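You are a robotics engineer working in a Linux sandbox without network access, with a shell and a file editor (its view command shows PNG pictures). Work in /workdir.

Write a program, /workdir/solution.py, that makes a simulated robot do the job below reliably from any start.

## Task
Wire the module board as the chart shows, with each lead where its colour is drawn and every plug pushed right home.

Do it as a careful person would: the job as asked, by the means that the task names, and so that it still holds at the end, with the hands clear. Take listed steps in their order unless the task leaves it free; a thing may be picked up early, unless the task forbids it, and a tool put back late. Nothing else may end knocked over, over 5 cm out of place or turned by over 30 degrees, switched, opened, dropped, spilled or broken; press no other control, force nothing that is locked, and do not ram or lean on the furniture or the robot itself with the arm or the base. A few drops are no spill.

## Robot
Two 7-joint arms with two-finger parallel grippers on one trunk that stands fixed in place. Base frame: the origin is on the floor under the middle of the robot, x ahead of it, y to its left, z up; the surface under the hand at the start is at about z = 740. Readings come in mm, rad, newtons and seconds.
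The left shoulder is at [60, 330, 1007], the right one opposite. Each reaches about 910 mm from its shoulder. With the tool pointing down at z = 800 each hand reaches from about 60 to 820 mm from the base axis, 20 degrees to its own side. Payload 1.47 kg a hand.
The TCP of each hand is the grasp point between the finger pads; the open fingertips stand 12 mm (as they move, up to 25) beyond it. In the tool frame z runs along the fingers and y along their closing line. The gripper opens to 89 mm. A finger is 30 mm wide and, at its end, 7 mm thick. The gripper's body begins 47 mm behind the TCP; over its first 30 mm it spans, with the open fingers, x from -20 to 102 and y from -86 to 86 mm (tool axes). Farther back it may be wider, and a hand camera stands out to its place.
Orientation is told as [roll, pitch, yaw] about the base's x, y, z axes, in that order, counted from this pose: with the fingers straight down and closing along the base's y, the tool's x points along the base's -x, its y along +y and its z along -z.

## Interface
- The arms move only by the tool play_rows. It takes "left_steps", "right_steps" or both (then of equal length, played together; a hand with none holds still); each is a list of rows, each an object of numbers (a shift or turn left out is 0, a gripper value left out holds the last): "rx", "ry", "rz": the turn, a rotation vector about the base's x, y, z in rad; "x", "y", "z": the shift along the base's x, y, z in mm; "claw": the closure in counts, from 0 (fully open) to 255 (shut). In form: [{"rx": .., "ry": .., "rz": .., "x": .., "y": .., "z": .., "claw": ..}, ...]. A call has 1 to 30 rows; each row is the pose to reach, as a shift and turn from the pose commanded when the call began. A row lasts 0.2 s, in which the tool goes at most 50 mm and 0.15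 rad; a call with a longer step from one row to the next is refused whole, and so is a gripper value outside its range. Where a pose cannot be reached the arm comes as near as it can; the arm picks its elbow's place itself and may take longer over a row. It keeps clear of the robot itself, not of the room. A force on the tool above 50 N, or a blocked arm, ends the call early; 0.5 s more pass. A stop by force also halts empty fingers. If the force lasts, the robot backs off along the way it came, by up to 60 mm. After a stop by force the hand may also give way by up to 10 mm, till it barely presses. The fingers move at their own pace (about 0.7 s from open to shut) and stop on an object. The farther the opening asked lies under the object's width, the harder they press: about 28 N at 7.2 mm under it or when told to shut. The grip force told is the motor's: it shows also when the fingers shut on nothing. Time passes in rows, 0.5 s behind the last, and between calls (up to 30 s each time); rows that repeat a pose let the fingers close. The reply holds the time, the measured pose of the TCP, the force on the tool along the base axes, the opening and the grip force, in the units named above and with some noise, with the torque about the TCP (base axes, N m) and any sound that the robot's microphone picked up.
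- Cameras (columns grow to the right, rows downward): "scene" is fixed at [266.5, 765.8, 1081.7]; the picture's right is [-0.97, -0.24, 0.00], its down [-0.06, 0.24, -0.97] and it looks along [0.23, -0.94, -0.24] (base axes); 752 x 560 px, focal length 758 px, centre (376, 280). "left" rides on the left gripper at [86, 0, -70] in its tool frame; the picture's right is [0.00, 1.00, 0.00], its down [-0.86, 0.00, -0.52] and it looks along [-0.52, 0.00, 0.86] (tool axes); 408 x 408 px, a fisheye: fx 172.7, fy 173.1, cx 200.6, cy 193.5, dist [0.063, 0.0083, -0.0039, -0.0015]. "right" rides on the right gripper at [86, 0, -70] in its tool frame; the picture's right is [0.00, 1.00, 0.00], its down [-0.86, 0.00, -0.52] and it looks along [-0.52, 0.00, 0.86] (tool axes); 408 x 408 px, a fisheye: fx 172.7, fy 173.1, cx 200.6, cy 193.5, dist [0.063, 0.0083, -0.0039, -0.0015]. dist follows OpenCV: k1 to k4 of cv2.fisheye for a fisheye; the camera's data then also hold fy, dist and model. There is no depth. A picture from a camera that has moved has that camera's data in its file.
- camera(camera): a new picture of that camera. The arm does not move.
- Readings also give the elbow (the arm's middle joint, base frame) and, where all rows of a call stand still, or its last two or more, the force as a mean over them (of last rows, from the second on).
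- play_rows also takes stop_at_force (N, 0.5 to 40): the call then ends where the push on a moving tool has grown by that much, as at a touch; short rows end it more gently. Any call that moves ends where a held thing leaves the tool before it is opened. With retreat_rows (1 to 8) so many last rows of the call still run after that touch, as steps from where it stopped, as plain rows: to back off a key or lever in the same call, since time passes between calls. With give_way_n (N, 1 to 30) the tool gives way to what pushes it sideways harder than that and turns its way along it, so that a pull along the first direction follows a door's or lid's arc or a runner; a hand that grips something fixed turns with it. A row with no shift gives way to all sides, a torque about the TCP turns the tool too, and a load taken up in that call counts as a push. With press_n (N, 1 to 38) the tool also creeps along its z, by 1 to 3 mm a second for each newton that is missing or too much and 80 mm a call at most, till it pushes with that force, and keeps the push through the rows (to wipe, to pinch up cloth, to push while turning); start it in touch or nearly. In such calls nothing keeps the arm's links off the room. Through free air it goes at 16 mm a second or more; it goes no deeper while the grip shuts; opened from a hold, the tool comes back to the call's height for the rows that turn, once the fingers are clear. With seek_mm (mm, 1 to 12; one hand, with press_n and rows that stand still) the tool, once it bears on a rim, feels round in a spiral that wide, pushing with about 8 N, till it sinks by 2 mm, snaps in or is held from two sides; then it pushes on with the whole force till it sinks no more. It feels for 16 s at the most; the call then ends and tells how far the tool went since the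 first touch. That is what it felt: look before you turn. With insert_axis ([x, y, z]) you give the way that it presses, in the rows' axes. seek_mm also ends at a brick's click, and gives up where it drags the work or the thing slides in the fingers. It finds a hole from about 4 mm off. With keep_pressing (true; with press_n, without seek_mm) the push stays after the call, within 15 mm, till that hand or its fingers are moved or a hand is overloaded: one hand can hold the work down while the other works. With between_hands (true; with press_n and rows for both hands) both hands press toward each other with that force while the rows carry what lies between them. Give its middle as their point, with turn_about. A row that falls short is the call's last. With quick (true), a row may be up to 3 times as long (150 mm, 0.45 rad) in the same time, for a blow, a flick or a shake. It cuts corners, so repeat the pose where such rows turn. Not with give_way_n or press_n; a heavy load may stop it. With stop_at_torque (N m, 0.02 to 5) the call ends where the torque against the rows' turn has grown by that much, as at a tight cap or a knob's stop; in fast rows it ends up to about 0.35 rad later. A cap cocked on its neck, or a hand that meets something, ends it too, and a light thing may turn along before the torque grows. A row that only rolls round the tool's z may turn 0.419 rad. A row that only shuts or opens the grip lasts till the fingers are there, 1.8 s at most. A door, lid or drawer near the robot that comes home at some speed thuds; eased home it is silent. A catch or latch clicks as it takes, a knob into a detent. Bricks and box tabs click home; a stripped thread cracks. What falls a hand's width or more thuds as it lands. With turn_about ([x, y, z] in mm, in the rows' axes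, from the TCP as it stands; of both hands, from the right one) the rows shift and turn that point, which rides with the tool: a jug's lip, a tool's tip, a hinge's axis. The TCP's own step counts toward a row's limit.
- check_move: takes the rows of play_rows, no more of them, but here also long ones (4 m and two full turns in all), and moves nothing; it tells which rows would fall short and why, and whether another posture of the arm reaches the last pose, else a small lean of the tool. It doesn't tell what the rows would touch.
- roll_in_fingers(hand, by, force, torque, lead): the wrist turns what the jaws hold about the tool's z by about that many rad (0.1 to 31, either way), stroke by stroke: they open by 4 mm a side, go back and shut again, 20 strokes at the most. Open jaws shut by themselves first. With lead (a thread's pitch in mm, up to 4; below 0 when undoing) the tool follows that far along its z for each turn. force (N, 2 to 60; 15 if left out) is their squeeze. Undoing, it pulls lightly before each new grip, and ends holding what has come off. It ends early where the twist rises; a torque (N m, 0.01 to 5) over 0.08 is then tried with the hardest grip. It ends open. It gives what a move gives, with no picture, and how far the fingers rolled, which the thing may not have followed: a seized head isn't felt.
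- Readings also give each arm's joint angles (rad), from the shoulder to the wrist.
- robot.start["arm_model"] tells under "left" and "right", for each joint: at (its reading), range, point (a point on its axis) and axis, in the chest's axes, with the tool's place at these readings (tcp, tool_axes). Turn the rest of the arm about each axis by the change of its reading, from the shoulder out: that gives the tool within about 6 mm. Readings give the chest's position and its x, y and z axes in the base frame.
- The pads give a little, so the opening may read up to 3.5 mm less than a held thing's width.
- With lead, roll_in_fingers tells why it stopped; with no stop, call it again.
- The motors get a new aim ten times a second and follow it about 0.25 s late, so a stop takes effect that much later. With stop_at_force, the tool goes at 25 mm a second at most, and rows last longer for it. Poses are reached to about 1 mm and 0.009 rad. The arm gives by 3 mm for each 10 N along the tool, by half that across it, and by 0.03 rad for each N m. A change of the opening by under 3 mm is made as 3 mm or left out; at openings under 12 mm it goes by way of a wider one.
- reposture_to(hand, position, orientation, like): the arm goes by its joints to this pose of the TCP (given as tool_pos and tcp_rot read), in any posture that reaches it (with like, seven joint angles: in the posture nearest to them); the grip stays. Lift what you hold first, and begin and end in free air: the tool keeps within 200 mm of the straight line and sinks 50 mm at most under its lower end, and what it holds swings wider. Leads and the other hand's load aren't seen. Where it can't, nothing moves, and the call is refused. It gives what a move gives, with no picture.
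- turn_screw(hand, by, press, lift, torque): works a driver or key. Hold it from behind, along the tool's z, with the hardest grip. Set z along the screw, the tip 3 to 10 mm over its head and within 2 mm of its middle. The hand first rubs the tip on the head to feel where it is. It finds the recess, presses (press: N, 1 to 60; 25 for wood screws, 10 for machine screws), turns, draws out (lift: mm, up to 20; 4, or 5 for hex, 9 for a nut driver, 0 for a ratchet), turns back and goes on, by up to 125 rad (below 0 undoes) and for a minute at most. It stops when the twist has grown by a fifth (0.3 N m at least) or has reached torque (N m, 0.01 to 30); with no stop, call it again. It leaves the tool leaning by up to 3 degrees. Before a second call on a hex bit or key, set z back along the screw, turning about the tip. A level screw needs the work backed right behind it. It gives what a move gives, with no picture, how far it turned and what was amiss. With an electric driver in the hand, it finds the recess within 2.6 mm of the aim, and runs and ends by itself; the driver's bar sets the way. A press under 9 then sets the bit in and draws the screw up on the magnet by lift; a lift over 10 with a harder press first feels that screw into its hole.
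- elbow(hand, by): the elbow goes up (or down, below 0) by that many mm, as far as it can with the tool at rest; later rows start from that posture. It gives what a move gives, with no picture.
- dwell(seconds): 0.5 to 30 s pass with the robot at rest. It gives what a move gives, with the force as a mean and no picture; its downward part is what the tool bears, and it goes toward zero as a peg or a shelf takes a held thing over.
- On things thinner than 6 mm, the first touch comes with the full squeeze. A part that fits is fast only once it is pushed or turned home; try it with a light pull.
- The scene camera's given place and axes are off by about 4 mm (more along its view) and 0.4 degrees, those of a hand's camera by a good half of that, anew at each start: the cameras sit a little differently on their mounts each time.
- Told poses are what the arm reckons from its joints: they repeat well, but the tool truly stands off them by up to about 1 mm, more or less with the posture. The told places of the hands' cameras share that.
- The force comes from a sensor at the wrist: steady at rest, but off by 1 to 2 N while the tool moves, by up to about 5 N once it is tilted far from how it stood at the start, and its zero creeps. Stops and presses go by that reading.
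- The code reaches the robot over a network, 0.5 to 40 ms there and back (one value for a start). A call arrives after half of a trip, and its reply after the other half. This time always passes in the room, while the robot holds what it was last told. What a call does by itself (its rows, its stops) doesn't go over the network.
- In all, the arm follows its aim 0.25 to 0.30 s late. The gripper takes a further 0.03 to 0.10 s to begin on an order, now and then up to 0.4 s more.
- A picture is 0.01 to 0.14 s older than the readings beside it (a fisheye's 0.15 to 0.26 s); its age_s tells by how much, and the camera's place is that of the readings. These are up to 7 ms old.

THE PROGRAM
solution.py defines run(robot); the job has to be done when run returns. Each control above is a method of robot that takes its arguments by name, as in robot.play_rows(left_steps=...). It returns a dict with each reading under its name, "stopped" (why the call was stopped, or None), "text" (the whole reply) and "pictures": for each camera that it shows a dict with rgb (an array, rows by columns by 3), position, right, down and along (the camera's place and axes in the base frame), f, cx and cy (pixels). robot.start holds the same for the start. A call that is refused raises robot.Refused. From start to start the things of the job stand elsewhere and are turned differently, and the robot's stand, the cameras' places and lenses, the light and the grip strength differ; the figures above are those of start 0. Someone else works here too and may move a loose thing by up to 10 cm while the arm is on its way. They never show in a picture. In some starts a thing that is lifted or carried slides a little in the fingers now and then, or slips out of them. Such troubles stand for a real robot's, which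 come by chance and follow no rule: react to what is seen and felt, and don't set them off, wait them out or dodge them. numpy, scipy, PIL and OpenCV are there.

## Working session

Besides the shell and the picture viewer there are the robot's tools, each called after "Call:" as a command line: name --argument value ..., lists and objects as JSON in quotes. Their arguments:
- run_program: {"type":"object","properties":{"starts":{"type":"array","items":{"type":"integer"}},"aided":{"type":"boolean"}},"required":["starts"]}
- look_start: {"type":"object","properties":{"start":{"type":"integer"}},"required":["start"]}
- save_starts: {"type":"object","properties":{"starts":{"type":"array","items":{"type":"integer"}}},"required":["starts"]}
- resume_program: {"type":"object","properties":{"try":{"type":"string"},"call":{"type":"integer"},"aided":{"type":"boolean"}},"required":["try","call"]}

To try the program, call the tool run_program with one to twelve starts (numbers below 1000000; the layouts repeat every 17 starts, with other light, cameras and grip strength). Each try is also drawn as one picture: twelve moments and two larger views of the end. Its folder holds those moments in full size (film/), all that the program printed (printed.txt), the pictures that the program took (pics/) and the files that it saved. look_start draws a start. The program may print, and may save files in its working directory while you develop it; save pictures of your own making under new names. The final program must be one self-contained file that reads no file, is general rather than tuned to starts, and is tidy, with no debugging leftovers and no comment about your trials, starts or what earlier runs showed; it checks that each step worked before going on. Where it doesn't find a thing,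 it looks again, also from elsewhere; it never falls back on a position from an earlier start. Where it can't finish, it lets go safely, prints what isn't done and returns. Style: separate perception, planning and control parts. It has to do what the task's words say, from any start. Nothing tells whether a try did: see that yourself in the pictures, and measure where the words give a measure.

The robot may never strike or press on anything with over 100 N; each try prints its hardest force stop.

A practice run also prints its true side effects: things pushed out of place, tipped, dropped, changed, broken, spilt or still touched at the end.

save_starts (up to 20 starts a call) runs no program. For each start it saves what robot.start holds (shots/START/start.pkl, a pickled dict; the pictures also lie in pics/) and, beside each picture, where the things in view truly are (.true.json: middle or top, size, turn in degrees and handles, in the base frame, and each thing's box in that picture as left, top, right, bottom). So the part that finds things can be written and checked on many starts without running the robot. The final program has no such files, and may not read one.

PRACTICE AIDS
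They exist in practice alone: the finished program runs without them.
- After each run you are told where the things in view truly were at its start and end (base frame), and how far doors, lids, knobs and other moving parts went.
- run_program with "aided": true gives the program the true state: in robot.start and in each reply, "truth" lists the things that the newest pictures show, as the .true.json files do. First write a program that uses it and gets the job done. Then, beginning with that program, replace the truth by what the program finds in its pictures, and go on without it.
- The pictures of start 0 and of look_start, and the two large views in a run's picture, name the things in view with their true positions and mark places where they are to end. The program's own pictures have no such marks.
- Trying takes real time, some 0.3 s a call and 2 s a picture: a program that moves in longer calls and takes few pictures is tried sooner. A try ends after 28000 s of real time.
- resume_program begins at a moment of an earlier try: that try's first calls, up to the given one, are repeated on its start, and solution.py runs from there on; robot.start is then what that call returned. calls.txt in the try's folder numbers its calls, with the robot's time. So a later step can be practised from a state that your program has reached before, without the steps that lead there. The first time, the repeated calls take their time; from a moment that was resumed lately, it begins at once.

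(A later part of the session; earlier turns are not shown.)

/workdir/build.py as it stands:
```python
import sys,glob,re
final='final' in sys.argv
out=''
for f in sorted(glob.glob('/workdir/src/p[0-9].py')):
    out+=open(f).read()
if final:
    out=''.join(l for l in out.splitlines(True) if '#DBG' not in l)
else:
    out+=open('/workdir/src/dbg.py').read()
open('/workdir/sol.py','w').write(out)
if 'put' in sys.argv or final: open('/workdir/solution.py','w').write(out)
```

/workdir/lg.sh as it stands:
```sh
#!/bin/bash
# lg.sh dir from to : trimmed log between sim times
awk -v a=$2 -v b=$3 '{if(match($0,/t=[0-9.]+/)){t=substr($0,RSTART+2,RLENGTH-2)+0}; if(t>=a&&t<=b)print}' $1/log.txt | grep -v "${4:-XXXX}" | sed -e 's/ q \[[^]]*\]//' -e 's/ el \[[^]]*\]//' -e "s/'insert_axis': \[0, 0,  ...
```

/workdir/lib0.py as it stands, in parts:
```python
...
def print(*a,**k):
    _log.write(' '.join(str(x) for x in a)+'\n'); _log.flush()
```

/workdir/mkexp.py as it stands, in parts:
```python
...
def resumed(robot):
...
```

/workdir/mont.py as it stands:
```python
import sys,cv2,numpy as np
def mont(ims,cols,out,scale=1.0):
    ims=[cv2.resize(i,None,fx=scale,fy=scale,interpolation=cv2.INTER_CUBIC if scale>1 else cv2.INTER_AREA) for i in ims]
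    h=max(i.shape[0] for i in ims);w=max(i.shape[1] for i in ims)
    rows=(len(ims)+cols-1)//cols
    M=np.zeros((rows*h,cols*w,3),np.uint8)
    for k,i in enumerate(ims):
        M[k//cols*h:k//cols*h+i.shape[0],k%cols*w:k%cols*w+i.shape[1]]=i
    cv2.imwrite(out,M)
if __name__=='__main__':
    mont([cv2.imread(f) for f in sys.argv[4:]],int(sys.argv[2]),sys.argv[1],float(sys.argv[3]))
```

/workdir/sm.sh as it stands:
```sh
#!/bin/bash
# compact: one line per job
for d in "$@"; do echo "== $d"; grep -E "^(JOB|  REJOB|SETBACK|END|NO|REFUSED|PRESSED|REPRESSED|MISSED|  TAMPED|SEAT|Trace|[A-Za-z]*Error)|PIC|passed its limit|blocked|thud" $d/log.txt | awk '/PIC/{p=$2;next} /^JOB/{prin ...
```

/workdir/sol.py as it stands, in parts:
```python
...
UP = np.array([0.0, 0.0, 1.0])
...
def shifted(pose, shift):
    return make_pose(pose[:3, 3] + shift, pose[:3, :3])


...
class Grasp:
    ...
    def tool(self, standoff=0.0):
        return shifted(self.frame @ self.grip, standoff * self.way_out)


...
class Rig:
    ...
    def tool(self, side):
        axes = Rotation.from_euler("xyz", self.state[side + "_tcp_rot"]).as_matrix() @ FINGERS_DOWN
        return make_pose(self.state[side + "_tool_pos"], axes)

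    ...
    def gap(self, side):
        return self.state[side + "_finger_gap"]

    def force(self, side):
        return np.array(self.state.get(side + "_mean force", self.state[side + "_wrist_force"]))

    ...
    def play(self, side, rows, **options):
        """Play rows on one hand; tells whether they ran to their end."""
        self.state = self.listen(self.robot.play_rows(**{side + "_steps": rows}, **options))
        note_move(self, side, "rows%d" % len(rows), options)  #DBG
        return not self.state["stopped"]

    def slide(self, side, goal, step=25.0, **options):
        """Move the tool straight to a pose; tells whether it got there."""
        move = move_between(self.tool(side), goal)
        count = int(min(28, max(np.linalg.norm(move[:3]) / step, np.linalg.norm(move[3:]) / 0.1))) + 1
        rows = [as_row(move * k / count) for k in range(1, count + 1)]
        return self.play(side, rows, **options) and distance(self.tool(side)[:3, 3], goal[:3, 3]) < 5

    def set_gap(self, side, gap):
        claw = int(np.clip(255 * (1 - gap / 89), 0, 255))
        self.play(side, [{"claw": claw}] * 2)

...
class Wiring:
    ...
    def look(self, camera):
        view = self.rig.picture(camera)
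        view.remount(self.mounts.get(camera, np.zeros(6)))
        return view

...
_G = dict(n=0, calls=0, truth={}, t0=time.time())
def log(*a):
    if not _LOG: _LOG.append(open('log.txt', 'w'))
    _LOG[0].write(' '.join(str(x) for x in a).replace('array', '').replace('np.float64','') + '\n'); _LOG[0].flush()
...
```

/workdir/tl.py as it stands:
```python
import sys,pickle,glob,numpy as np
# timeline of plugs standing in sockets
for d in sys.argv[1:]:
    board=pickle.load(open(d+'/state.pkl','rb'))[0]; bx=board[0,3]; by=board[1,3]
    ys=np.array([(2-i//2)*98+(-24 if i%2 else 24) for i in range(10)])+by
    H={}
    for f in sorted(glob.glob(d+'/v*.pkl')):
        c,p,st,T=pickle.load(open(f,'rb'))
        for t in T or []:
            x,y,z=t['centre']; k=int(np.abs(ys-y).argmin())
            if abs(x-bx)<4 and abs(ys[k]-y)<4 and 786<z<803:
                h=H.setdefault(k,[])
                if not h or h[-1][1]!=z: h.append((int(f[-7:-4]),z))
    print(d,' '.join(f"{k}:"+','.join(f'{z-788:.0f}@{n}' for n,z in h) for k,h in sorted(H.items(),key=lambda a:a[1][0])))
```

```bash
cd /workdir && cat > t21.py <<'E'
import re,glob,sys
for f in sorted(glob.glob('runs/02[3-9]*/log.txt')+glob.glob('runs/03*/log.txt')):
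    L=open(f).read().split('\n'); job=None
    for i,l in enumerate(L):
        if 'REJOB' in l: job=l
        if 'CLOSE' in l: cl=l
        m=re.search(r'HOLD2 gap ([\d.]+).*true (\[.*?\]) tilt (\d+)',l)
        if m and (float(m[1])>14.5 or int(m[3])>6):
            out=[]
            for k in L[i+1:i+60]:
                if 'seek_mm' in k: out.append('seek g'+re.search(r'gap ([\d.]+)',k)[1])
                if k.startswith(('PRESSED','SETBACK')): out.append(k[:45]); break
            print(f[5:-8],m[1],m[2],m[3],re.search(r'h-?\d+ p-?\d+',job)[0],re.search(r'err.*',cl)[0],out)
E
python3 t21.py | sed 's/  */ /g'; grep -c HOLD2 runs/02[3-9]*/log.txt | awk -F: '{s+=$2}END{print s}'; sed -n 1,60p src/p1.py
```

```text
025_start13 19.2 [ 1.2 -0.8 0.7] 4 h158 p2 err [ 1.3 -1.1 -2.4] tilt 84 ['seek g14.4', 'PRESSED True True [-1.1 -0.8 -0. ]']
025_start2 18.8 [0.5 0.3 0.4] 2 h-150 p21 err [-0. 0.9 -0.1] tilt 70 ['seek g18.8', 'PRESSED True True [-1.8 -0.5 -2.2]']
025_start4 14.1 [ 3.6 -0.2 1.6] 7 h16 p-0 err [-0.3 -1.6 0.4] tilt 90 ['seek g14.1', 'PRESSED True True [ 0.6 -0.7 2.3]']
025_start4 14.3 [ 2.7 -1.5 -0.2] 9 h148 p14 err [ 0.1 -2. 1.1] tilt 78 ['seek g14.1', 'PRESSED False True [-0.3 0.4 2.3]']
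025_start4 14.1 [ 1.4 -0.1 0.9] 10 h180 p11 err [ 1.2 -2.1 -1.9] tilt 78 ['seek g14.1', 'PRESSED True True [-1.3 0.4 -2.3]']
027_start0 19.2 [-0.6 0.7 0.7] 1 h-152 p19 err [-0.3 1. 0.3] tilt 72 ['seek g19.2', 'PRESSED True True [-1.4 -0.6 -2.8]']
027_start11 19.1 [-1.6 1. 0.2] 2 h-174 p14 err [-0.8 -1.1 -0.4] tilt 79 ['seek g19.1', 'PRESSED True True [ 1. 1.9 -1.3]']
027_start12 18.9 [ 0.2 0.5 -1.4] 2 h145 p22 err [ 0.7 -0.1 0.3] tilt 70 ['seek g18.5', 'PRESSED True True [-2.7 0.3 -1.8]']
027_start12 19.5 [-0.2 0.1 -1. ] 3 h140 p30 err [-0.4 -0.5 0.9] tilt 62 ['seek g19.5', 'PRESSED True True [-0.7 -0.6 -0.5]']
027_start3 19.7 [ 0.5 -0.4 2. ] 0 h169 p25 err [ 0.5 0.6 -0.7] tilt 64 ['seek g19.7', 'PRESSED True True [ 1.2 -0.6 -0.1]']
027_start3 19.7 [ 0.9 -0.1 1.3] 3 h-151 p30 err [0.4 1.3 0.3] tilt 62 ['seek g19.7', 'PRESSED True True [-0. -0.4 -0.5]']
027_start6 19.5 [-1.5 -1. 0.1] 3 h149 p24 err [-0.3 1.3 -0.7] tilt 69 ['seek g14.4', 'PRESSED False True [ 5.8 -1.9 8.4]']
027_start6 19.2 [-0.9 -0.6 -3.4] 5 h148 p45 err [-1. 0.4 0.3] tilt 48 ['seek g14.4', 'PRESSED True True [-4.7 -1.4 -1.9]']
027_start6 19.2 [ 2.4 -0. -2.1] 2 h-158 p22 err [0.6 1.1 1.6] tilt 70 ['seek g14.1', 'PRESSED True True [-3.5 -2.1 -0.3]']
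027_start7 19.7 [ 0.2 -0.5 1.5] 2 h-126 p22 err [0.8 1.2 0.6] tilt 69 ['seek g19.7', 'PRESSED True True [-0.3 -0.5 -2.1]']
027_start7 14.0 [1.3 0.1 0.7] 8 h-174 p-0 err [ 1.6 -0.9 -1.5] tilt 82 ['seek g14.0', 'PRESSED True True [1.2 1.1 1.1]']
027_start8 19.2 [-0.6 0. 0.4] 2 h-152 p22 err [-1. 0.3 0. ] tilt 70 ['seek g19.2', 'PRESSED True True [-0.1 -1.5 -2.9]']
027_start8 13.9 [-1.5 -0.8 -1.3] 7 h174 p18 err [-1. -0. -0.9] tilt 73 ['seek g13.9', 'PRESSED True True [-2.1 0.1 -4. ]']
027_start9 13.9 [0.7 0. 1.1] 8 h-19 p-0 err [0.1 0.5 0. ] tilt 90 ['seek g13.9', 'PRESSED True True [-0.6 -0.9 -1.2]']
027_start9 19.6 [0.9 0.1 0.1] 2 h-153 p21 err [-0.5 -0.1 0.5] tilt 69 ['seek g19.6', 'PRESSED True True [-1.3 0.2 -0.5]']
029_start0 19.6 [ 0.2 0.1 -0.8] 1 h-149 p19 err [-1. 0.9 0.5] tilt 71 ['seek g19.6', 'PRESSED True True [-1. -0.2 -0.5]']
029_start15 19.8 [-0.3 -2.3 -3.3] 5 h-141 p22 err [-0.3 -1.3 0.6] tilt 71 ['seek g19.5', 'PRESSED False True [ 3.5 -0.8 5.4]']
029_start15 14.4 [-0.2 -2.4 -2.2] 7 h-163 p12 err [ 0.1 -1.8 -1.8] tilt 81 ['seek g14.1', 'PRESSED True True [-3.1 -1.6 -1.5]']
029_start15 19.5 [-0.2 -1.2 4. ] 3 h179 p13 err [ 1.6 -1.9 -1.5] tilt 77 ['seek g19.5', 'PRESSED True True [ 3.4 -0.1 0. ]']
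029_start15 14.1 [-0.2 -1.6 -3.5] 12 h-173 p23 err [-0.1 -0.4 3.9] tilt 79 ['seek g14.4', 'PRESSED True True [-5.9 -0.1 -2.7]']
029_start16 19.5 [ 1.5 0.5 -0.4] 3 h-146 p24 err [0.8 0.5 0.4] tilt 69 ['seek g19.5', 'PRESSED True True [-1.1 -0.8 -1.9]']
029_start16 19.2 [-0.8 0.5 0.2] 3 h-154 p22 err [-1.1 0.8 0.1] tilt 70 ['seek g14.4', 'PRESSED True True [-1. -0.3 -1. ]']
029_start18 19.6 [ 2.2 -0.2 1.5] 3 h-180 p26 err [2. 0.6 0.4] tilt 66 ['seek g14.4', 'PRESSED False True [ 3.7 -1.3 7.8]']
029_start18 19.6 [2.6 0.4 2.3] 0 h159 p26 err [ 2.6 -0.8 -0.7] tilt 64 ['seek g19.6', 'PRESSED True True [ 1.4 -0.6 0.8]']
029_start4 14.1 [ 1.7 -0.2 -2.7] 12 h165 p18 err [ 0.9 -1.7 0.6] tilt 73 ['seek g14.1', 'PRESSED True True [-6.8 2.8 -1.8]']
029_start4 18.7 [ 0.2 -0. 2.9] 1 h160 p20 err [ 0.3 -1.6 -0.3] tilt 70 ['seek g14.1', 'PRESSED True True [-2.6 1.9 -0.9]']
029_start4 19.6 [1.1 0.4 1.3] 4 h138 p17 err [ 1. -1.2 0.1] tilt 76 ['seek g14.1', 'PRESSED True True [-0.1 1.8 -2.3]']
029_start4 14.1 [ 1.5 0.3 -0.9] 9 h176 p34 err [ 0.2 -0.8 0.6] tilt 58 ['seek g14.1', 'PRESSED True True [-1.4 0.7 -2.1]']
029_start4 19.1 [-0.8 0.4 2.1] 3 h-149 p19 err [ 0.9 -1.9 -1.7] tilt 73 ['seek g14.1', 'PRESSED False True [2.1 1.9 2.7]']
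029_start7 19.7 [1.1 0.4 0.7] 1 h-149 p27 err [ 1.9 0.4 -0.5] tilt 63 ['seek g19.7', 'PRESSED True True [-0.4 -0.2 0.2]']
029_start9 19.6 [ 0.2 -0.2 -0.2] 2 h-150 p21 err [-0.5 0.1 0.3] tilt 69 ['seek g19.6', 'PRESSED True True [-0.8 -0.1 -1.2]']
029_start9 19.6 [ 0.8 -0.3 2. ] 1 h154 p28 err [ 1.3 -1.1 -1.2] tilt 63 ['seek g13.9', 'PRESSED False True [ 3. -1.1 7.2]']
029_start9 13.9 [ 2.6 -0.5 0.7] 24 h175 p13 err [ 0.6 -0.7 -1.4] tilt 79 ['seek g13.9', 'seek g13.9', 'SETBACK the plug did not find its socket']
029_start9 19.6 [-1.3 -0.3 4. ] 1 h-135 p-0 err [-0.1 -1.4 -3. ] tilt 90 ['seek g13.9', 'PRESSED False True [ 2.3 1.5 -3.8]']
209
"""Wire a module board as its chart shows, with every plug pushed home.

The hand cameras are calibrated on the board's sockets and the wiring is read off the chart.
Each plug is then taken where it lies, stood on its nose and pressed in till it clicks.
Lengths are in mm and angles in rad; a pose is a 4 x 4 matrix in the base frame.
"""
import itertools
from collections import Counter
from dataclasses import dataclass, field, replace
from functools import lru_cache

import cv2
import numpy as np
from scipy.optimize import least_squares
from scipy.spatial.transform import Rotation

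# ======================================================================================
# Shapes and geometry
# ======================================================================================

COLOURS = ("red", "yellow", "green", "blue", "black")
SIDES = {"left": 1, "right": -1}
OTHER_SIDE = {"left": "right", "right": "left"}
DEG = np.pi / 180
UP = np.array([0.0, 0.0, 1.0])
FINGERS_DOWN = np.diag([-1.0, 1.0, -1.0])
BENCH_HEIGHT = 740.0

# A plug's frame has its origin in the middle and x toward the nose.
TIP, FRONT, REAR, TAIL = 28.0, 12.0, -18.0, -28.0
BODY_HALF, NOSE_RADIUS, CORD_RADIUS = 7.0, 4.0, 2.0
CORD_LENGTH = 300.0

# The board's frame has its origin amid the row of sockets, x toward the chart and z up.
SOCKETS = np.array([[0.0, (2 - i // 2) * 98 + (-24 if i % 2 else 24), 0.0] for i in range(10)])
RING_RADIUS = 11.0
BENCH = -36.0
MODULES = np.array([[-26.0, -243.0, BENCH], [84.0, 243.0, -1.0]])
BASE_PLATE = np.array([[-31.0, -265.0, BENCH], [90.0, 265.0, BENCH + 4]])
RAISED_PARTS = np.array([[42.0, -230.0, BENCH], [86.0, 230.0, 32.0]])
WORK_ZONE = np.array([[-330.0, -480.0, BENCH], [75.0, 450.0, 90.0]])

FINGER_END, FINGER_HALF_WIDTH = 25.0, 15.0


def unit(vectors):
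    vectors = np.asarray(vectors, float)
    return vectors / (np.linalg.norm(vectors, axis=-1, keepdims=True) + 1e-12)


def wrap(angle):
    return (angle + np.pi) % (2 * np.pi) - np.pi


def rotation(vector):
    return cv2.Rodrigues(np.array(vector, float))[0]


def rotation_vector(matrix):
    return Rotation.from_matrix(matrix).as_rotvec()
```

```bash
cd /workdir && W=400 ./sm.sh runs/029_start15 runs/029_start16 runs/029_start4 runs/029_start0 runs/029_start18 | grep -v "|OK T[-0-9.]* [0-9.]*$"; grep -h TAMPED runs/029*/log.txt | awk '{print int($2*5+100.5)/5-20}' | sort -n | uniq -c | awk '{printf "%s:%s ",$2,$1}'; python3 tl.py runs/029_start14
```

```text
== runs/029_start15
 |NO WAY right [531 -232 888] 0
#24 t=218 blue [-117 -17 -3] h-5 p21 r L30 -> 3 f15 turn-160 c3.5 |SB is not where it was
#27 t=234 black [-120 90 -14] h34 p15 r L30 -> 7 f-30 turn116 c4.0 |SB is not where it was
#35 t=326 red [-97 90 -22] h-141 p22 l L30 -> 2 f0 turn-39 c0.8 |PRESSED False True [3.5 -0.8 5.4] |NO PLUG in 2 0.0 |SB did not stay in its socket S2:0/0.06
#42 t=396 red
#51 t=509 yellow [-87 -101 -29] h3 p-0 r L30 -> 1 f15 turn-168 c5.2 |OK T-0.1 9.9 |NO WAY right [432 132 890] 0 |NO WAY right [432 132 890] 0
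#63 t=599 yellow [-155 166 -24] h179 p14 l L30 -> 4 f0 turn1 c1.0 |MISSED [0.3 -1 6.3] 30.1 |SB is not between the fingers
#67 t=626 yellow [-155 166 -25] h180 p15 l L30 -> 4 f0 turn0 c3.5 |MISSED [2.3 -0.9 6.4] 30.1 |SB is not between the fingers
#71 t=644 yellow [-155 165 -24] h179 p15 l L30 d2 a-2 r-19 o30 -> 4 f0 turn-5 c6.4 |MISSED [-1 -1.7 10.3] 30.1 |SB is not between the fingers
#75 t=662 yellow [-155 166 -25] h179 p13 r L30 d0 a-1 r19 o30 -> 4 f-15 turn-9 c9.1 |OK T0.2 10.2 |NO: SNAG [-10 2 7]
#92 t=819 blue [0 -74 12] h-165 p90 r L30 d5 a-8 r0 o26 -> 6 f-30 turn-45 c8.1 |OK T-0.1 9.9 |NO WAY right [357 -146 875] 0
#97 t=902 blue [-128 -55 -29] h-170 p-0 r L10 -> None f0 [-125 -55 -24] turn-10 c0.9 |NO WAY right [357 -134 875] 0
#108 t=1024 black [-323 -142 -23] h179 p15 r L36 -> 7 f-15 turn-14 c4.8 |SB is not where it was
#111 t=1034 black [-67 82 -4] h44 p14 r L30 -> 7 f-15 turn121 c7.5 |SB is not where it was
#114 t=1044 black [-323 -142 -23] h177 p13 r L30 -> 7 f-15 turn-12 c8.5 |SB is not where it was
#117 t=1052 black [-63 82 -12] h45 p14 r L30 -> 7 f-15 turn120 c11.5 |SB is not where it was
#127 t=1137 black [-101 -221 -25] h-176 p19 r L36 -> 9 f30 turn26 c2.5 |OK T0.1 9.9 T-0.0 9.9 |REPRESSED 0 True True T-0.1 10.2 |REPRESSED 1 True True T-0.0 10.2 |REPRESSED 2 True True T1.2 9.9 T0.6 10.2 |REPRESSED 4 True True T0.4 9.0 |REPRESSED 5 True True T0.3 9.9 |REPRESSED 8 True True |NO WAY right [400 -340 1100] 2 |NO WAY right [482 -298 810] 0 |END real=1351

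== runs/029_start16

#29 t=276 green [-97 -161 -23] h-154 p22 r L30 -> 5 f-0 turn-26 c1.2 |OK T5.4 6.3 T5.5 6.3 T6.2 6.3 |NO: stuck T7.3 6.0 T1.4 9.3 T-0.1 8.4
#39 t=445 red [-105 161 -23] h149 p22 l L30 -> 0 f-0 turn30 c2.4 |OK T0.2 9.6 |NO: SNAG [-22 0 17]
#56 t=642 yellow [-139 -102 -29] h12 p-0 r L0 d0 a-30 r0 o17 -> None f180 [-200 -162 -24] turn-12 c8.5 |MISSED [-0.2 -0.4 8.4] 17.1 |SB is not between the fingers
#62 t=676 yellow [-139 -102 -29] h12 p-0 r L0 d0 a33 r0 o17 -> None f180 [-200 -42 -24] turn-12 c8.3 |MISSED [0.3 -0.1 12.2] 17.1 |SB is not between the fingers
#68 t=710 yellow [-147 -92 -8] h-169 p57 l L30 -> 4 f-0 turn-11 c1.1 |MISSED [0.7 -0.6 -0.2] 30.0 |SB is not between the fingers
#74 t=737 yellow [-138 -102 -29] h12 p-0 r L0 d0 a-30 FLIP r0 o17 -> None f180 [-200 -162 -24] turn-12 c8.3 |MISSED [0.1 0.3 8.5] 17.1 |SB is not between the fingers
#80 t=768 yellow [-139 -102 -29] h11 p-0 r L0 d0 a34 FLIP r0 o17 -> None f180 [-200 -162 -24] turn-12 c8.2 |MISSED [1 0 12.1] 17.1 |SB is not between the fingers
#86 t=795 yellow [-139 -102 -29] h12 p-0 r L0 d0 a-29 r0 o17 -> None f180 [-200 -162 -24] turn-12 c9.7 |MISSED [-0.4 -0.2 8.3] 17.1 |SB is not between the fingers
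#92 t=828 yellow [-147 -92 -8] h-168 p56 l L30 -> 4 f-0 turn-12 c3.6 |MISSED [0.3 0.6 -0.6] 30.0 |SB is not between the fingers
#98 t=855 yellow [-138 -102 -29] h12 p-0 r L0 d0 a34 r0 o17 -> None f180 [-200 -42 -24] turn-12 c10.0 |MISSED [0.4 0.2 12.4] 17.1 |SB is not between the fingers
#104 t=890 yellow [-139 -102 -29] h11 p-0 r L0 d0 a34 FLIP r0 o17 -> None f180 [-200 -162 -24] turn-12 c9.5 |MISSED [0.2 0.6 12.1] 17.1 |SB is not between the fingers
#110 t=916 yellow [-139 -102 -29] h12 p-0 r L0 d0 a-29 FLIP r0 o17 -> None f180 [-200 -162 -24] turn-12 c9.6 |MISSED [-0.3 0.1 8.1] 17.1 |SB is not between the fingers
#116 t=941 yellow
#125 t=1046 yellow [-157 142 -25] h154 p15 l L30 -> 1 f-15 turn11 c1.1 |OK T-0.0 8.7 T0.3 9.6 |REPRESSED 0 True True T0.2 9.6 |REPRESSED 2 True True T3.1 9.6 T3.6 9.6 |NO: CURE T8.0 5.7 T-0.0 9.6 |REPRESSED 3 True True T-0.1 9.9 |REPRESSED 5 True True T-0.1 9.6 |REPRESSED 6 True True T-0.1 9.3 |REPRESSED 8 True True S2:1/0.57 |END real=1479

== runs/029_start4

#29 t=284 blue [-71 75 -18] h-157 p33 r L30 -> 6 f-0 turn-23 c1.5 |NO: not found |SB slipped out of the fingers S6:0/0.05 |NO WAY right [482 134 890] 0 |NO WAY right [482 134 890] 0
#43 t=363 blue [-0 74 12] h180 p90 l L30 d5 a-8 r0 o26 -> 3 f15 turn15 c1.3 |SB is held back S3:0/0.58 T-8.7 9.9 |NO: CURE |NO: not found |NO: not found |REPRESSED 3 False False
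#81 t=925 black
#90 t=1026 black [-86 -147 -25] h-149 p19 r L30 -> 9 f15 turn-16 c1.2 |PRESSED False True [2.1 1.9 2.7] T0.3 9.9 T0.1 9.9 |REPRESSED 0 True True T-0.0 18.7 T0.6 10.3 |REPRESSED 2 True True |END real=1367

== runs/029_start0

#39 t=390 yellow [-157 17 -26] h-167 p13 l L30 -> 1 f0 turn-13 c1.5 |OK T0.8 10.0 T0.7 10.0
#59 t=654 red [-156 134 -26] h-174 p12 l L30 -> 2 f0 turn-6 c0.6 |OK T0.5 10.0 |END real=816

== runs/029_start18

#24 t=205 green [-147 -155 -17] h-18 p7 r L30 -> 8 f0 turn-162 c3.0 |SB is not where it was
#37 t=360 yellow [-96 -71 -29] h-15 p-0 l L30 -> 4 f0 turn196 c4.4 |PRESSED False True [-0.7 -0.2 0.3] T1.6 10.3 T1.8 10.3 |NO: CURE T-0.3 10.3
#44 t=549 yellow [-87 60 -22] h-180 p26 l L30 -> 1 f-15 turn-15 c1.8 |PRESSED False True [3.7 -1.3 7.8] |NO: CURE T-0.2 10.0 |NO WAY left [408 203 877] 0 |NO WAY left [408 203 877] 0
#51 t=722 black [-108 79 -29] h6 p-0 l L30 -> 7 f0 turn174 c4.4 |PRESSED False True [-0.7 -1.5 2.3] T1.8 10.0 T2.1 10.0 |NO: CURE T1.9 10.0 T0.1 10.0
#68 t=1010 green [-132 -94 -26] h160 p15 l L30 -> 5 f0 turn21 c1.0 |OK T0.4 10.0 S2:1/0.57 S3:1/0.52 |END real=1254

-9:1 -8.6:1 -2.8:1 -0.6:1 -0.4:6 -0.2:14 0:31 0.2:18 0.4:15 0.6:7 0.8:2 1.2:1 1.4:2 1.6:3 1.8:2 2:2 2.2:1 2.8:1 3:2 3.2:2 3.6:1 5.4:1 5.6:1 6.2:1 7.4:1 8:1 runs/029_start14 0:0@18 2:0@23 8:0@28 5:0@33 7:0@38 9:0@43 3:0@48 6:0@53 4:2@58 1:0@63
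```

```bash
cd /workdir && cat vw.py; python3 vw.py runs/029_start7 3 1.2 44 45 43; cp v/m.png v/a.png; python3 vw.py runs/029_start16 3 1.2 57 58 69 70 64 117; cp v/m.png v/b.png;  python3 vw.py runs/029_start15 3 1.2 64 65 63; cp v/m.png v/c.png
```

```text
import sys,pickle,cv2,numpy as np
from mont import mont
d=sys.argv[1]; cols=int(sys.argv[2]); sc=float(sys.argv[3]); ims=[]
for n in sys.argv[4:]:
    c,p,st,T=pickle.load(open(f'{d}/v{int(n):03d}.pkl','rb')); im=cv2.imdecode(p['rgb'],1)[...,::-1].copy()
    if c=='scene': im=cv2.resize(im,None,fx=408/560,fy=408/560,interpolation=cv2.INTER_AREA)
    cv2.putText(im,n,(2,14),0,.5,(0,255,255)); ims.append(im)
mont(ims,cols,'v/m.png',sc)
```

View /workdir/v/a.png

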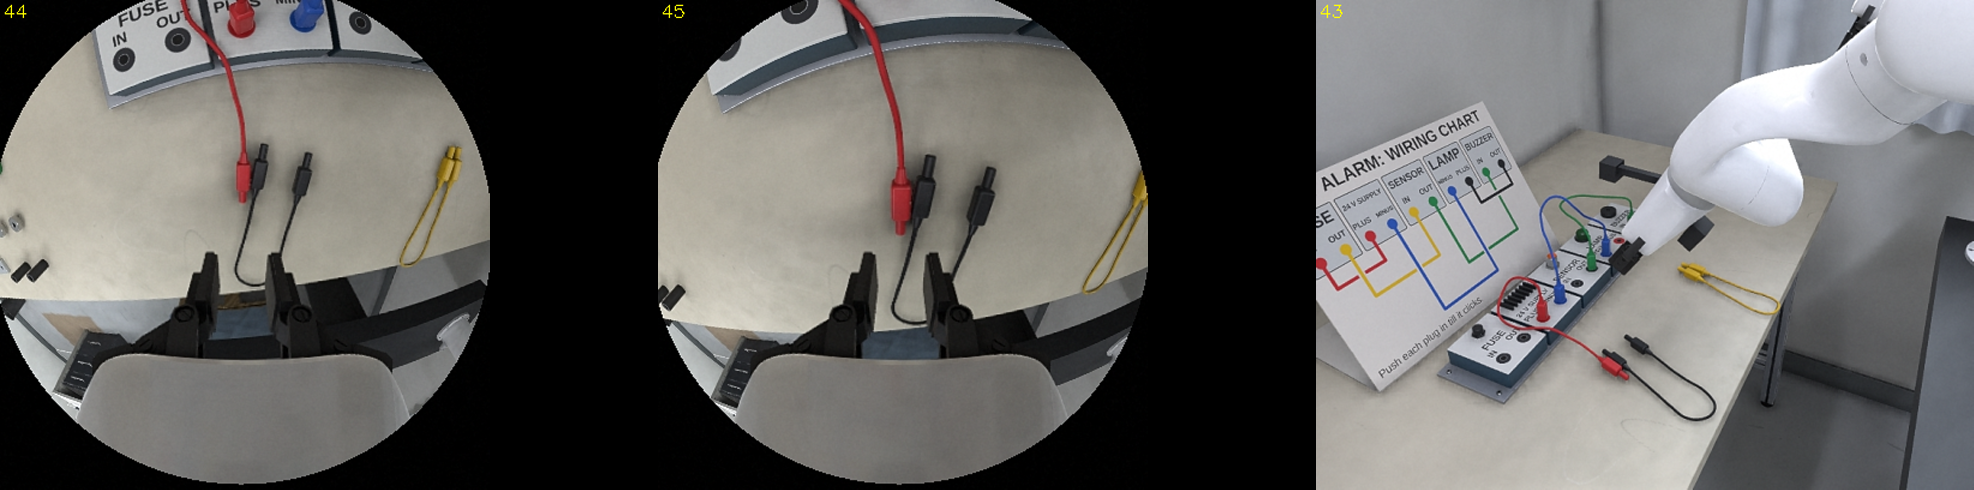

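View /workdir/v/b.png

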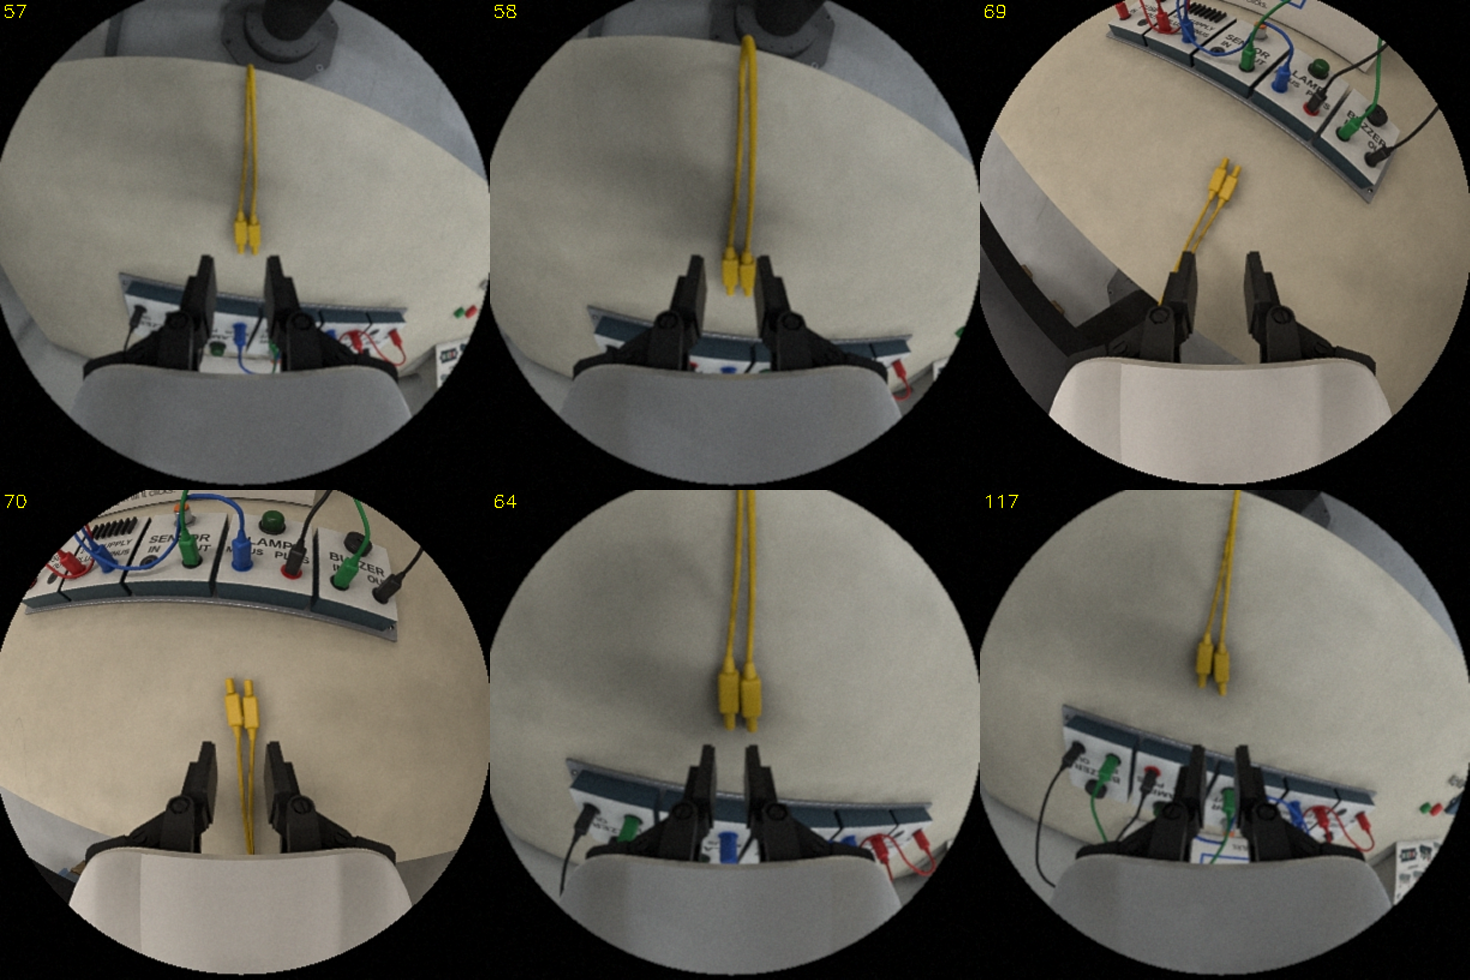

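View /workdir/v/c.png

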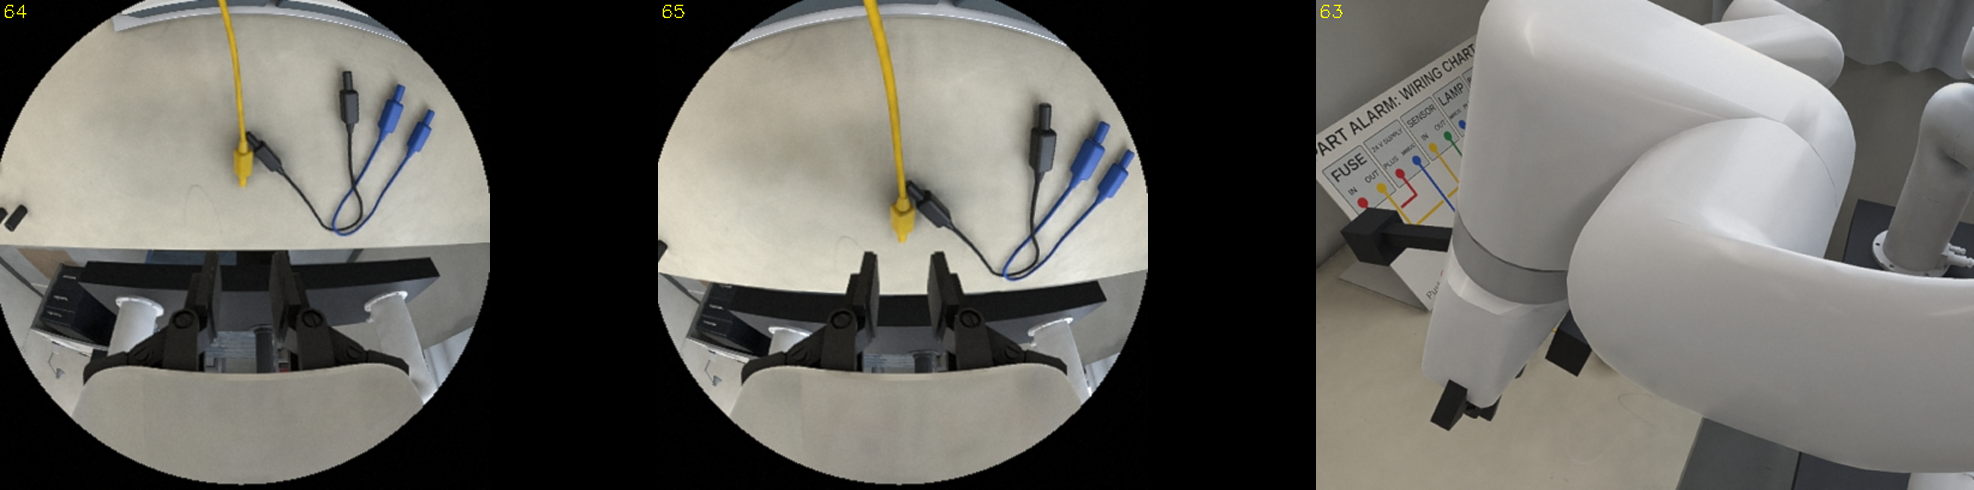

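```bash
cd /workdir && cat mkexp.py x8.py; ./lg.sh runs/029_start16 645 660 "SURVEY"; grep -nE "65[0-9]\.[0-9]" runs/029_start16/calls.txt | cut -c1-150 | head -12; sed -n 100,174p src/p1.py
```

```text
import sys,subprocess,pickle
# mkexp.py rundir body.py : solution.py = library + embedded state + experiment body
subprocess.run(['python3','build.py'])
st=open(sys.argv[1]+'/state.pkl','rb').read()
src=open('sol.py').read()+'\nSTATE=pickle.loads(%r)\n'%st+'''
def resumed(robot):
    board,mounts,whites,start=STATE
    now=robot.start
    class P:
        Refused=robot.Refused
        def __getattr__(s,k): return getattr(robot,k)
    p=P(); p.start=start
    w=Wiring(p); w.rig.state=now if 'time' in now and 'left_tool_pos' in now else robot.dwell(seconds=0.5)
    w.bench=Bench(board,('red','yellow','red','blue','yellow','green','blue','black','green','black')); w.mounts=mounts; w.whites=whites
    return w
'''+open(sys.argv[2]).read()+'''
_exp=run
def run(robot):
    try: _exp(robot)
    except Exception: log(traceback.format_exc()); print('CRASH',traceback.format_exc()[-400:])
'''
open('solution.py','w').write(src)
def run(robot):
    w=resumed(robot); rig=w.rig; b=w.bench; side='right'
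    spot=viewpoint(b.board,-130,20,90,-65,65,180)
    j=rig.arms['left'].solve(spot,rig.joints('left'))
    if j is None: j=rig.arms['left'].postures(spot)[0]
    rig.swing('left',j,spot)
    w.look('left'); w.look('scene')
    start=rig.tool(side)
    rig.slide(side,shifted(start,[0,0,45]),step=8,stop_at_force=5); w.look('left'); w.look('scene')
    rig.slide(side,shifted(start,[0,0,75]),step=8,stop_at_force=5); w.look('left'); w.look('scene')
    rig.slide(side,shifted(start,[0,0,30]),step=8,stop_at_force=5)
    rig.slide(side,shifted(start,[-70,0,30]),step=8,stop_at_force=5); w.look('left'); w.look('scene')
    rig.slide(side,shifted(start,[-70,0,110]),step=8,stop_at_force=5); w.look('left'); w.look('scene')
 t=648.6 r swing [521.1 -89.7 893.4] F [1.6 0.9 0.5] g30.0 dq0.02 
 t=652.5 r swing [479.1 -57.2 877.] F [1.1 0.6 0.7] g30.0 dq0.07 
 PIC 57 right
CLOSE yellow [-139. -102. -29.] h12 p-0 m0.86 err [-2.2 0.7 -0.2] tilt 90
 REJOB t=654 yellow [-139. -102. -29.] h12 p-0 r lean0 d0 a-29 r0 o17 -> None f180 [-200. -162. -24.] turn-12 c8.5
 t=655.5 r swing [479.2 -57.8 812.] F [0.9 0.7 1.] g30.0 dq0.07 
 PIC 58 right
CLOSE yellow [-139. -102. -29.] h12 p-0 m0.89 err [-2.2 0.6 -0.2] tilt 90
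 REJOB t=656 yellow [-139. -102. -29.] h12 p-0 r lean0 d0 a-30 r0 o17 -> None f180 [-200. -162. -24.] turn-12 c8.5
 t=658.4 r swing [479.2 -57.6 812.4] F [0.8 0.9 1.2] g30.0 dq0.06 
 t=659.5 r rows2 [479.3 -57.6 811.5] F [0.88 0.87 1.18] g17.1 
444:444 652.5 s reposture_to
445:445 653.5 s dwell
446:446 653.5 s camera
447:447 655.5 s reposture_to
448:448 656.5 s dwell
449:449 656.5 s camera
450:450 658.4 s reposture_to
451:451 659.5 s play_rows

def box_distance(points, box):
    """Signed distance of points from a box given by its two corners."""
    beyond = np.maximum(box[0] - points, points - box[1])
    return np.linalg.norm(np.maximum(beyond, 0), axis=-1) + np.minimum(beyond.max(axis=-1), 0)


def prism(corners, y_from, y_to, step=11.0):
    """A grid of points that fills a four-cornered (x, z) outline drawn out along y."""
    a, b, c, d = np.array(corners, float)
    u, v, w = np.meshgrid(*(np.linspace(0, 1, int(np.ceil(length / step)) + 1)
                            for length in (distance(a, b), distance(a, d), abs(y_to - y_from))))
    u, v, w = u.reshape(-1, 1), v.reshape(-1, 1), w.ravel()
    flat = (1 - v) * ((1 - u) * a + u * b) + v * ((1 - u) * d + u * c)
    return np.column_stack([flat[:, 0], y_from + w * (y_to - y_from), flat[:, 1]])


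def block(x_from, x_to, y_from, y_to, z_from, z_to, step=11.0):
    corners = [(x_from, z_from), (x_to, z_from), (x_to, z_to), (x_from, z_to)]
    return prism(corners, y_from, y_to, step)


@lru_cache(maxsize=None)
def hand_parts(gap):
    """The convex parts of a hand at this opening, as points in the tool frame."""
    inner, wide = gap / 2, FINGER_HALF_WIDTH
    finger = [block(-wide, wide, inner, inner + 7, 17, FINGER_END, 5),
              block(-wide, wide, inner, inner + 13, -12, 17, 8),
              block(-13, 13, inner, inner + 22, -28, -12),
              block(-10, 10, 4, inner + 51, -50, -28)]
    return finger + [part * [1, -1, 1] for part in finger] + [
        block(-25, 35, -54, 54, -150, -47, 18),
        block(-56, -30, -15, 15, -118, -80, 15),
        prism([(74, -73), (95, -62), (111, -84), (91, -96)], -12, 12),
        prism([(35, -112), (88, -82), (93, -91), (40, -122)], -5, 5)]


def circle(x, radius, count=8):
    angles = np.arange(count) * 2 * np.pi / count
    return np.column_stack([np.full(count, x), radius * np.cos(angles), radius * np.sin(angles)])


def rounded_square(x, half, corner):
    flat = half - corner
    return np.array([(x, a * y, b * z) for y, z in ((half, flat), (flat, half))
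                     for a in (-1, 1) for b in (-1, 1)])


PLUG_PARTS = (np.vstack([rounded_square(x, BODY_HALF, 1.5) for x in (REAR, FRONT)]),
              np.vstack([circle(FRONT, NOSE_RADIUS), circle(TIP, NOSE_RADIUS)]),
              np.vstack([circle(REAR, NOSE_RADIUS), circle(TAIL, 2.5)]),
              np.vstack([circle(TAIL, CORD_RADIUS), circle(TAIL - 9, CORD_RADIUS)]))


@dataclass(eq=False)
class Plug:
    colour: str
    pose: np.ndarray
    match: float = 1.0

    @property
    def middle(self):
        return self.pose[:3, 3]

    @property
    def axis(self):
        return self.pose[:3, 0]


class Unfinished(Exception):
    """The job cannot be carried on."""


class Setback(Exception):
    """A step went wrong in a way that a new attempt may mend."""
```

```bash
cd /workdir && cat > x9.py <<'E'
def run(robot):
    w=resumed(robot); rig=w.rig; b=w.bench; side='right'
    def T(): w.look(side); print([(np.round(t['centre'],1).tolist(),t.get('turn'),t.get('tilt')) for t in _G['truth'] if t['name']=='yellow plug'])
    top=rig.tool(side); T()
    rig.slide(side,shifted(top,-21*UP)); rig.slide(side,shifted(top,-45*UP),step=5,stop_at_force=6)
    print(rig.tool(side)[:3,3],rig.gap(side),rig.force(side))
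    rig.play(side,[{'claw':int(255*(1-g/89))} for g in (20,23,26,29,32,35,38,41,41,41)],press_n=4)
    print(rig.tool(side)[:3,3],rig.gap(side),rig.force(side),rig.state['time'])
    rig.slide(side,top); T()
E
python3 mkexp.py runs/029_start16 x9.py
```

```text
(no output)
```

Call:
resume_program --try "029_start16" --call 451 --aided true

```text
start 16: the program ran to its end; ended at 667 s after 8 calls; force stops 0; side effects: none; picture: runs/030_start16/film.png
truly, at the start (base frame, mm): red lead middle [407.0, 269.0, 743.0]; red plug middle [507.0, 295.0, 747.0], turned -88.0 degrees; red plug middle [508.0, 249.0, 747.0], turned -88.0 degrees; yellow lead middle [417.0, -66.0, 757.0]; yellow plug middle [514.0, -37.0, 748.0], turned -161.0 degrees; yellow plug middle [516.0, -68.0, 747.0], turned -22.0 degrees; green lead middle [468.0, -166.0, 743.0]; green plug middle [568.0, -146.0, 747.0], turned -92.0 degrees; green plug middle [567.0, -192.0, 747.0], turned -92.0 degrees; black lead middle [463.0, 116.0, 743.0]; black plug middle [544.0, 179.0, 747.0], turned -65.0 degrees; black plug middle [563.0, 138.0, 747.0], turned -65.0 degrees; blue lead middle [415.0, 19.0, 743.0]; blue plug middle [505.0, 76.0, 747.0], turned -66.0 degrees; blue plug middle [512.0, 32.0, 747.0], turned -67.0 degrees
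truly, at the end (base frame, mm): red lead middle [660.0, 191.0, 815.0]; red plug middle [652.0, 269.0, 788.0], turned 180.0 degrees; red plug middle [652.0, 172.0, 788.0], turned 105.0 degrees; yellow lead middle [418.0, -61.0, 757.0]; yellow plug middle [515.0, -30.0, 748.0], turned -163.0 degrees; yellow plug middle [515.0, -51.0, 747.0], turned -44.0 degrees; green lead middle [692.0, -46.0, 865.0]; green plug middle [652.0, -122.0, 788.0], turned 89.0 degrees; green plug middle [652.0, 26.0, 788.0], turned 89.0 degrees; black lead middle [688.0, -127.0, 873.0]; black plug middle [652.0, -170.0, 788.0], turned 75.0 degrees; black plug middle [652.0, -72.0, 788.0], turned 74.0 degrees; blue lead middle [651.0, 68.0, 817.0]; blue plug middle [652.0, 124.0, 788.0], turned 90.0 degrees; blue plug middle [652.0, -24.0, 788.0], turned 41.0 degrees; spacer pillar middle [447.0, 575.0, 762.0], turned -90.0 degrees
[([514.0, -36.0, 748.0], None, 86), ([515.0, -51.0, 747.0], None, 90)]
[478.8 -57.6 775.3] 17.1 [0.8 0.7 1.8]
[478.4 -58.3 772.1] 40.8 [0.38 0.07 2.69] 665.5
[([515.0, -30.0, 748.0], None, 87), ([515.0, -51.0, 747.0], None, 90)]
```

```bash
cd /workdir && cat > x9.py <<'E'
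def run(robot):
    w=resumed(robot); rig=w.rig; b=w.bench; side='right'
    def T(): w.look(side); print([(np.round(t['centre'],1).tolist(),t.get('tilt')) for t in _G['truth'] if t['name']=='yellow plug'])
    top=rig.tool(side); top=shifted(top,-30*top[:3,0]); rig.slide(side,top); rig.set_gap(side,22)
    rig.slide(side,shifted(top,-21*UP)); rig.slide(side,shifted(top,-45*UP),step=5,stop_at_force=6)
    print(rig.tool(side)[:3,3],rig.gap(side),rig.force(side))
    rig.play(side,[{'claw':int(255*(1-g/89))} for g in (25,29,33,37,41,45,49,53,57,60,60)],press_n=4)
    print(rig.tool(side)[:3,3],rig.gap(side),rig.force(side),rig.state['time'])
    rig.slide(side,top); T()
E
python3 mkexp.py runs/029_start16 x9.py
```

```text
(no output)
```

Call:
resume_program --try "029_start16" --call 451 --aided true

```text
start 16: the program ran to its end; ended at 669 s after 8 calls; force stops 0; side effects: none; picture: runs/031_start16/film.png
truly, at the start (base frame, mm): red lead middle [407.0, 269.0, 743.0]; red plug middle [507.0, 295.0, 747.0], turned -88.0 degrees; red plug middle [508.0, 249.0, 747.0], turned -88.0 degrees; yellow lead middle [417.0, -66.0, 757.0]; yellow plug middle [514.0, -37.0, 748.0], turned -161.0 degrees; yellow plug middle [516.0, -68.0, 747.0], turned -22.0 degrees; green lead middle [468.0, -166.0, 743.0]; green plug middle [568.0, -146.0, 747.0], turned -92.0 degrees; green plug middle [567.0, -192.0, 747.0], turned -92.0 degrees; black lead middle [463.0, 116.0, 743.0]; black plug middle [544.0, 179.0, 747.0], turned -65.0 degrees; black plug middle [563.0, 138.0, 747.0], turned -65.0 degrees; blue lead middle [415.0, 19.0, 743.0]; blue plug middle [505.0, 76.0, 747.0], turned -66.0 degrees; blue plug middle [512.0, 32.0, 747.0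], turned -67.0 degrees
truly, at the end (base frame, mm): red lead middle [660.0, 191.0, 815.0]; red plug middle [652.0, 269.0, 788.0], turned 180.0 degrees; red plug middle [652.0, 172.0, 788.0], turned 105.0 degrees; yellow lead middle [417.0, -62.0, 757.0]; yellow plug middle [513.0, -33.0, 748.0], turned -163.0 degrees; yellow plug middle [515.0, -51.0, 747.0], turned -38.0 degrees; green lead middle [692.0, -46.0, 865.0]; green plug middle [652.0, -122.0, 788.0], turned 89.0 degrees; green plug middle [652.0, 26.0, 788.0], turned 89.0 degrees; black lead middle [688.0, -127.0, 873.0]; black plug middle [652.0, -170.0, 788.0], turned 75.0 degrees; black plug middle [652.0, -72.0, 788.0], turned 74.0 degrees; blue lead middle [651.0, 68.0, 817.0]; blue plug middle [652.0, 124.0, 788.0], turned 90.0 degrees; blue plug middle [652.0, -24.0, 788.0], turned 41.0 degrees; spacer pillar middle [447.0, 575.0, 762.0], turned -90.0 degrees
[508.7 -51.9 778.6] 21.9 [1.1 0.2 2. ]
[508.6 -51.3 773.2] 60.3 [0.67 0.66 1.85] 667.2
[([513.0, -33.0, 748.0], 86), ([515.0, -51.0, 747.0], 90)]
```

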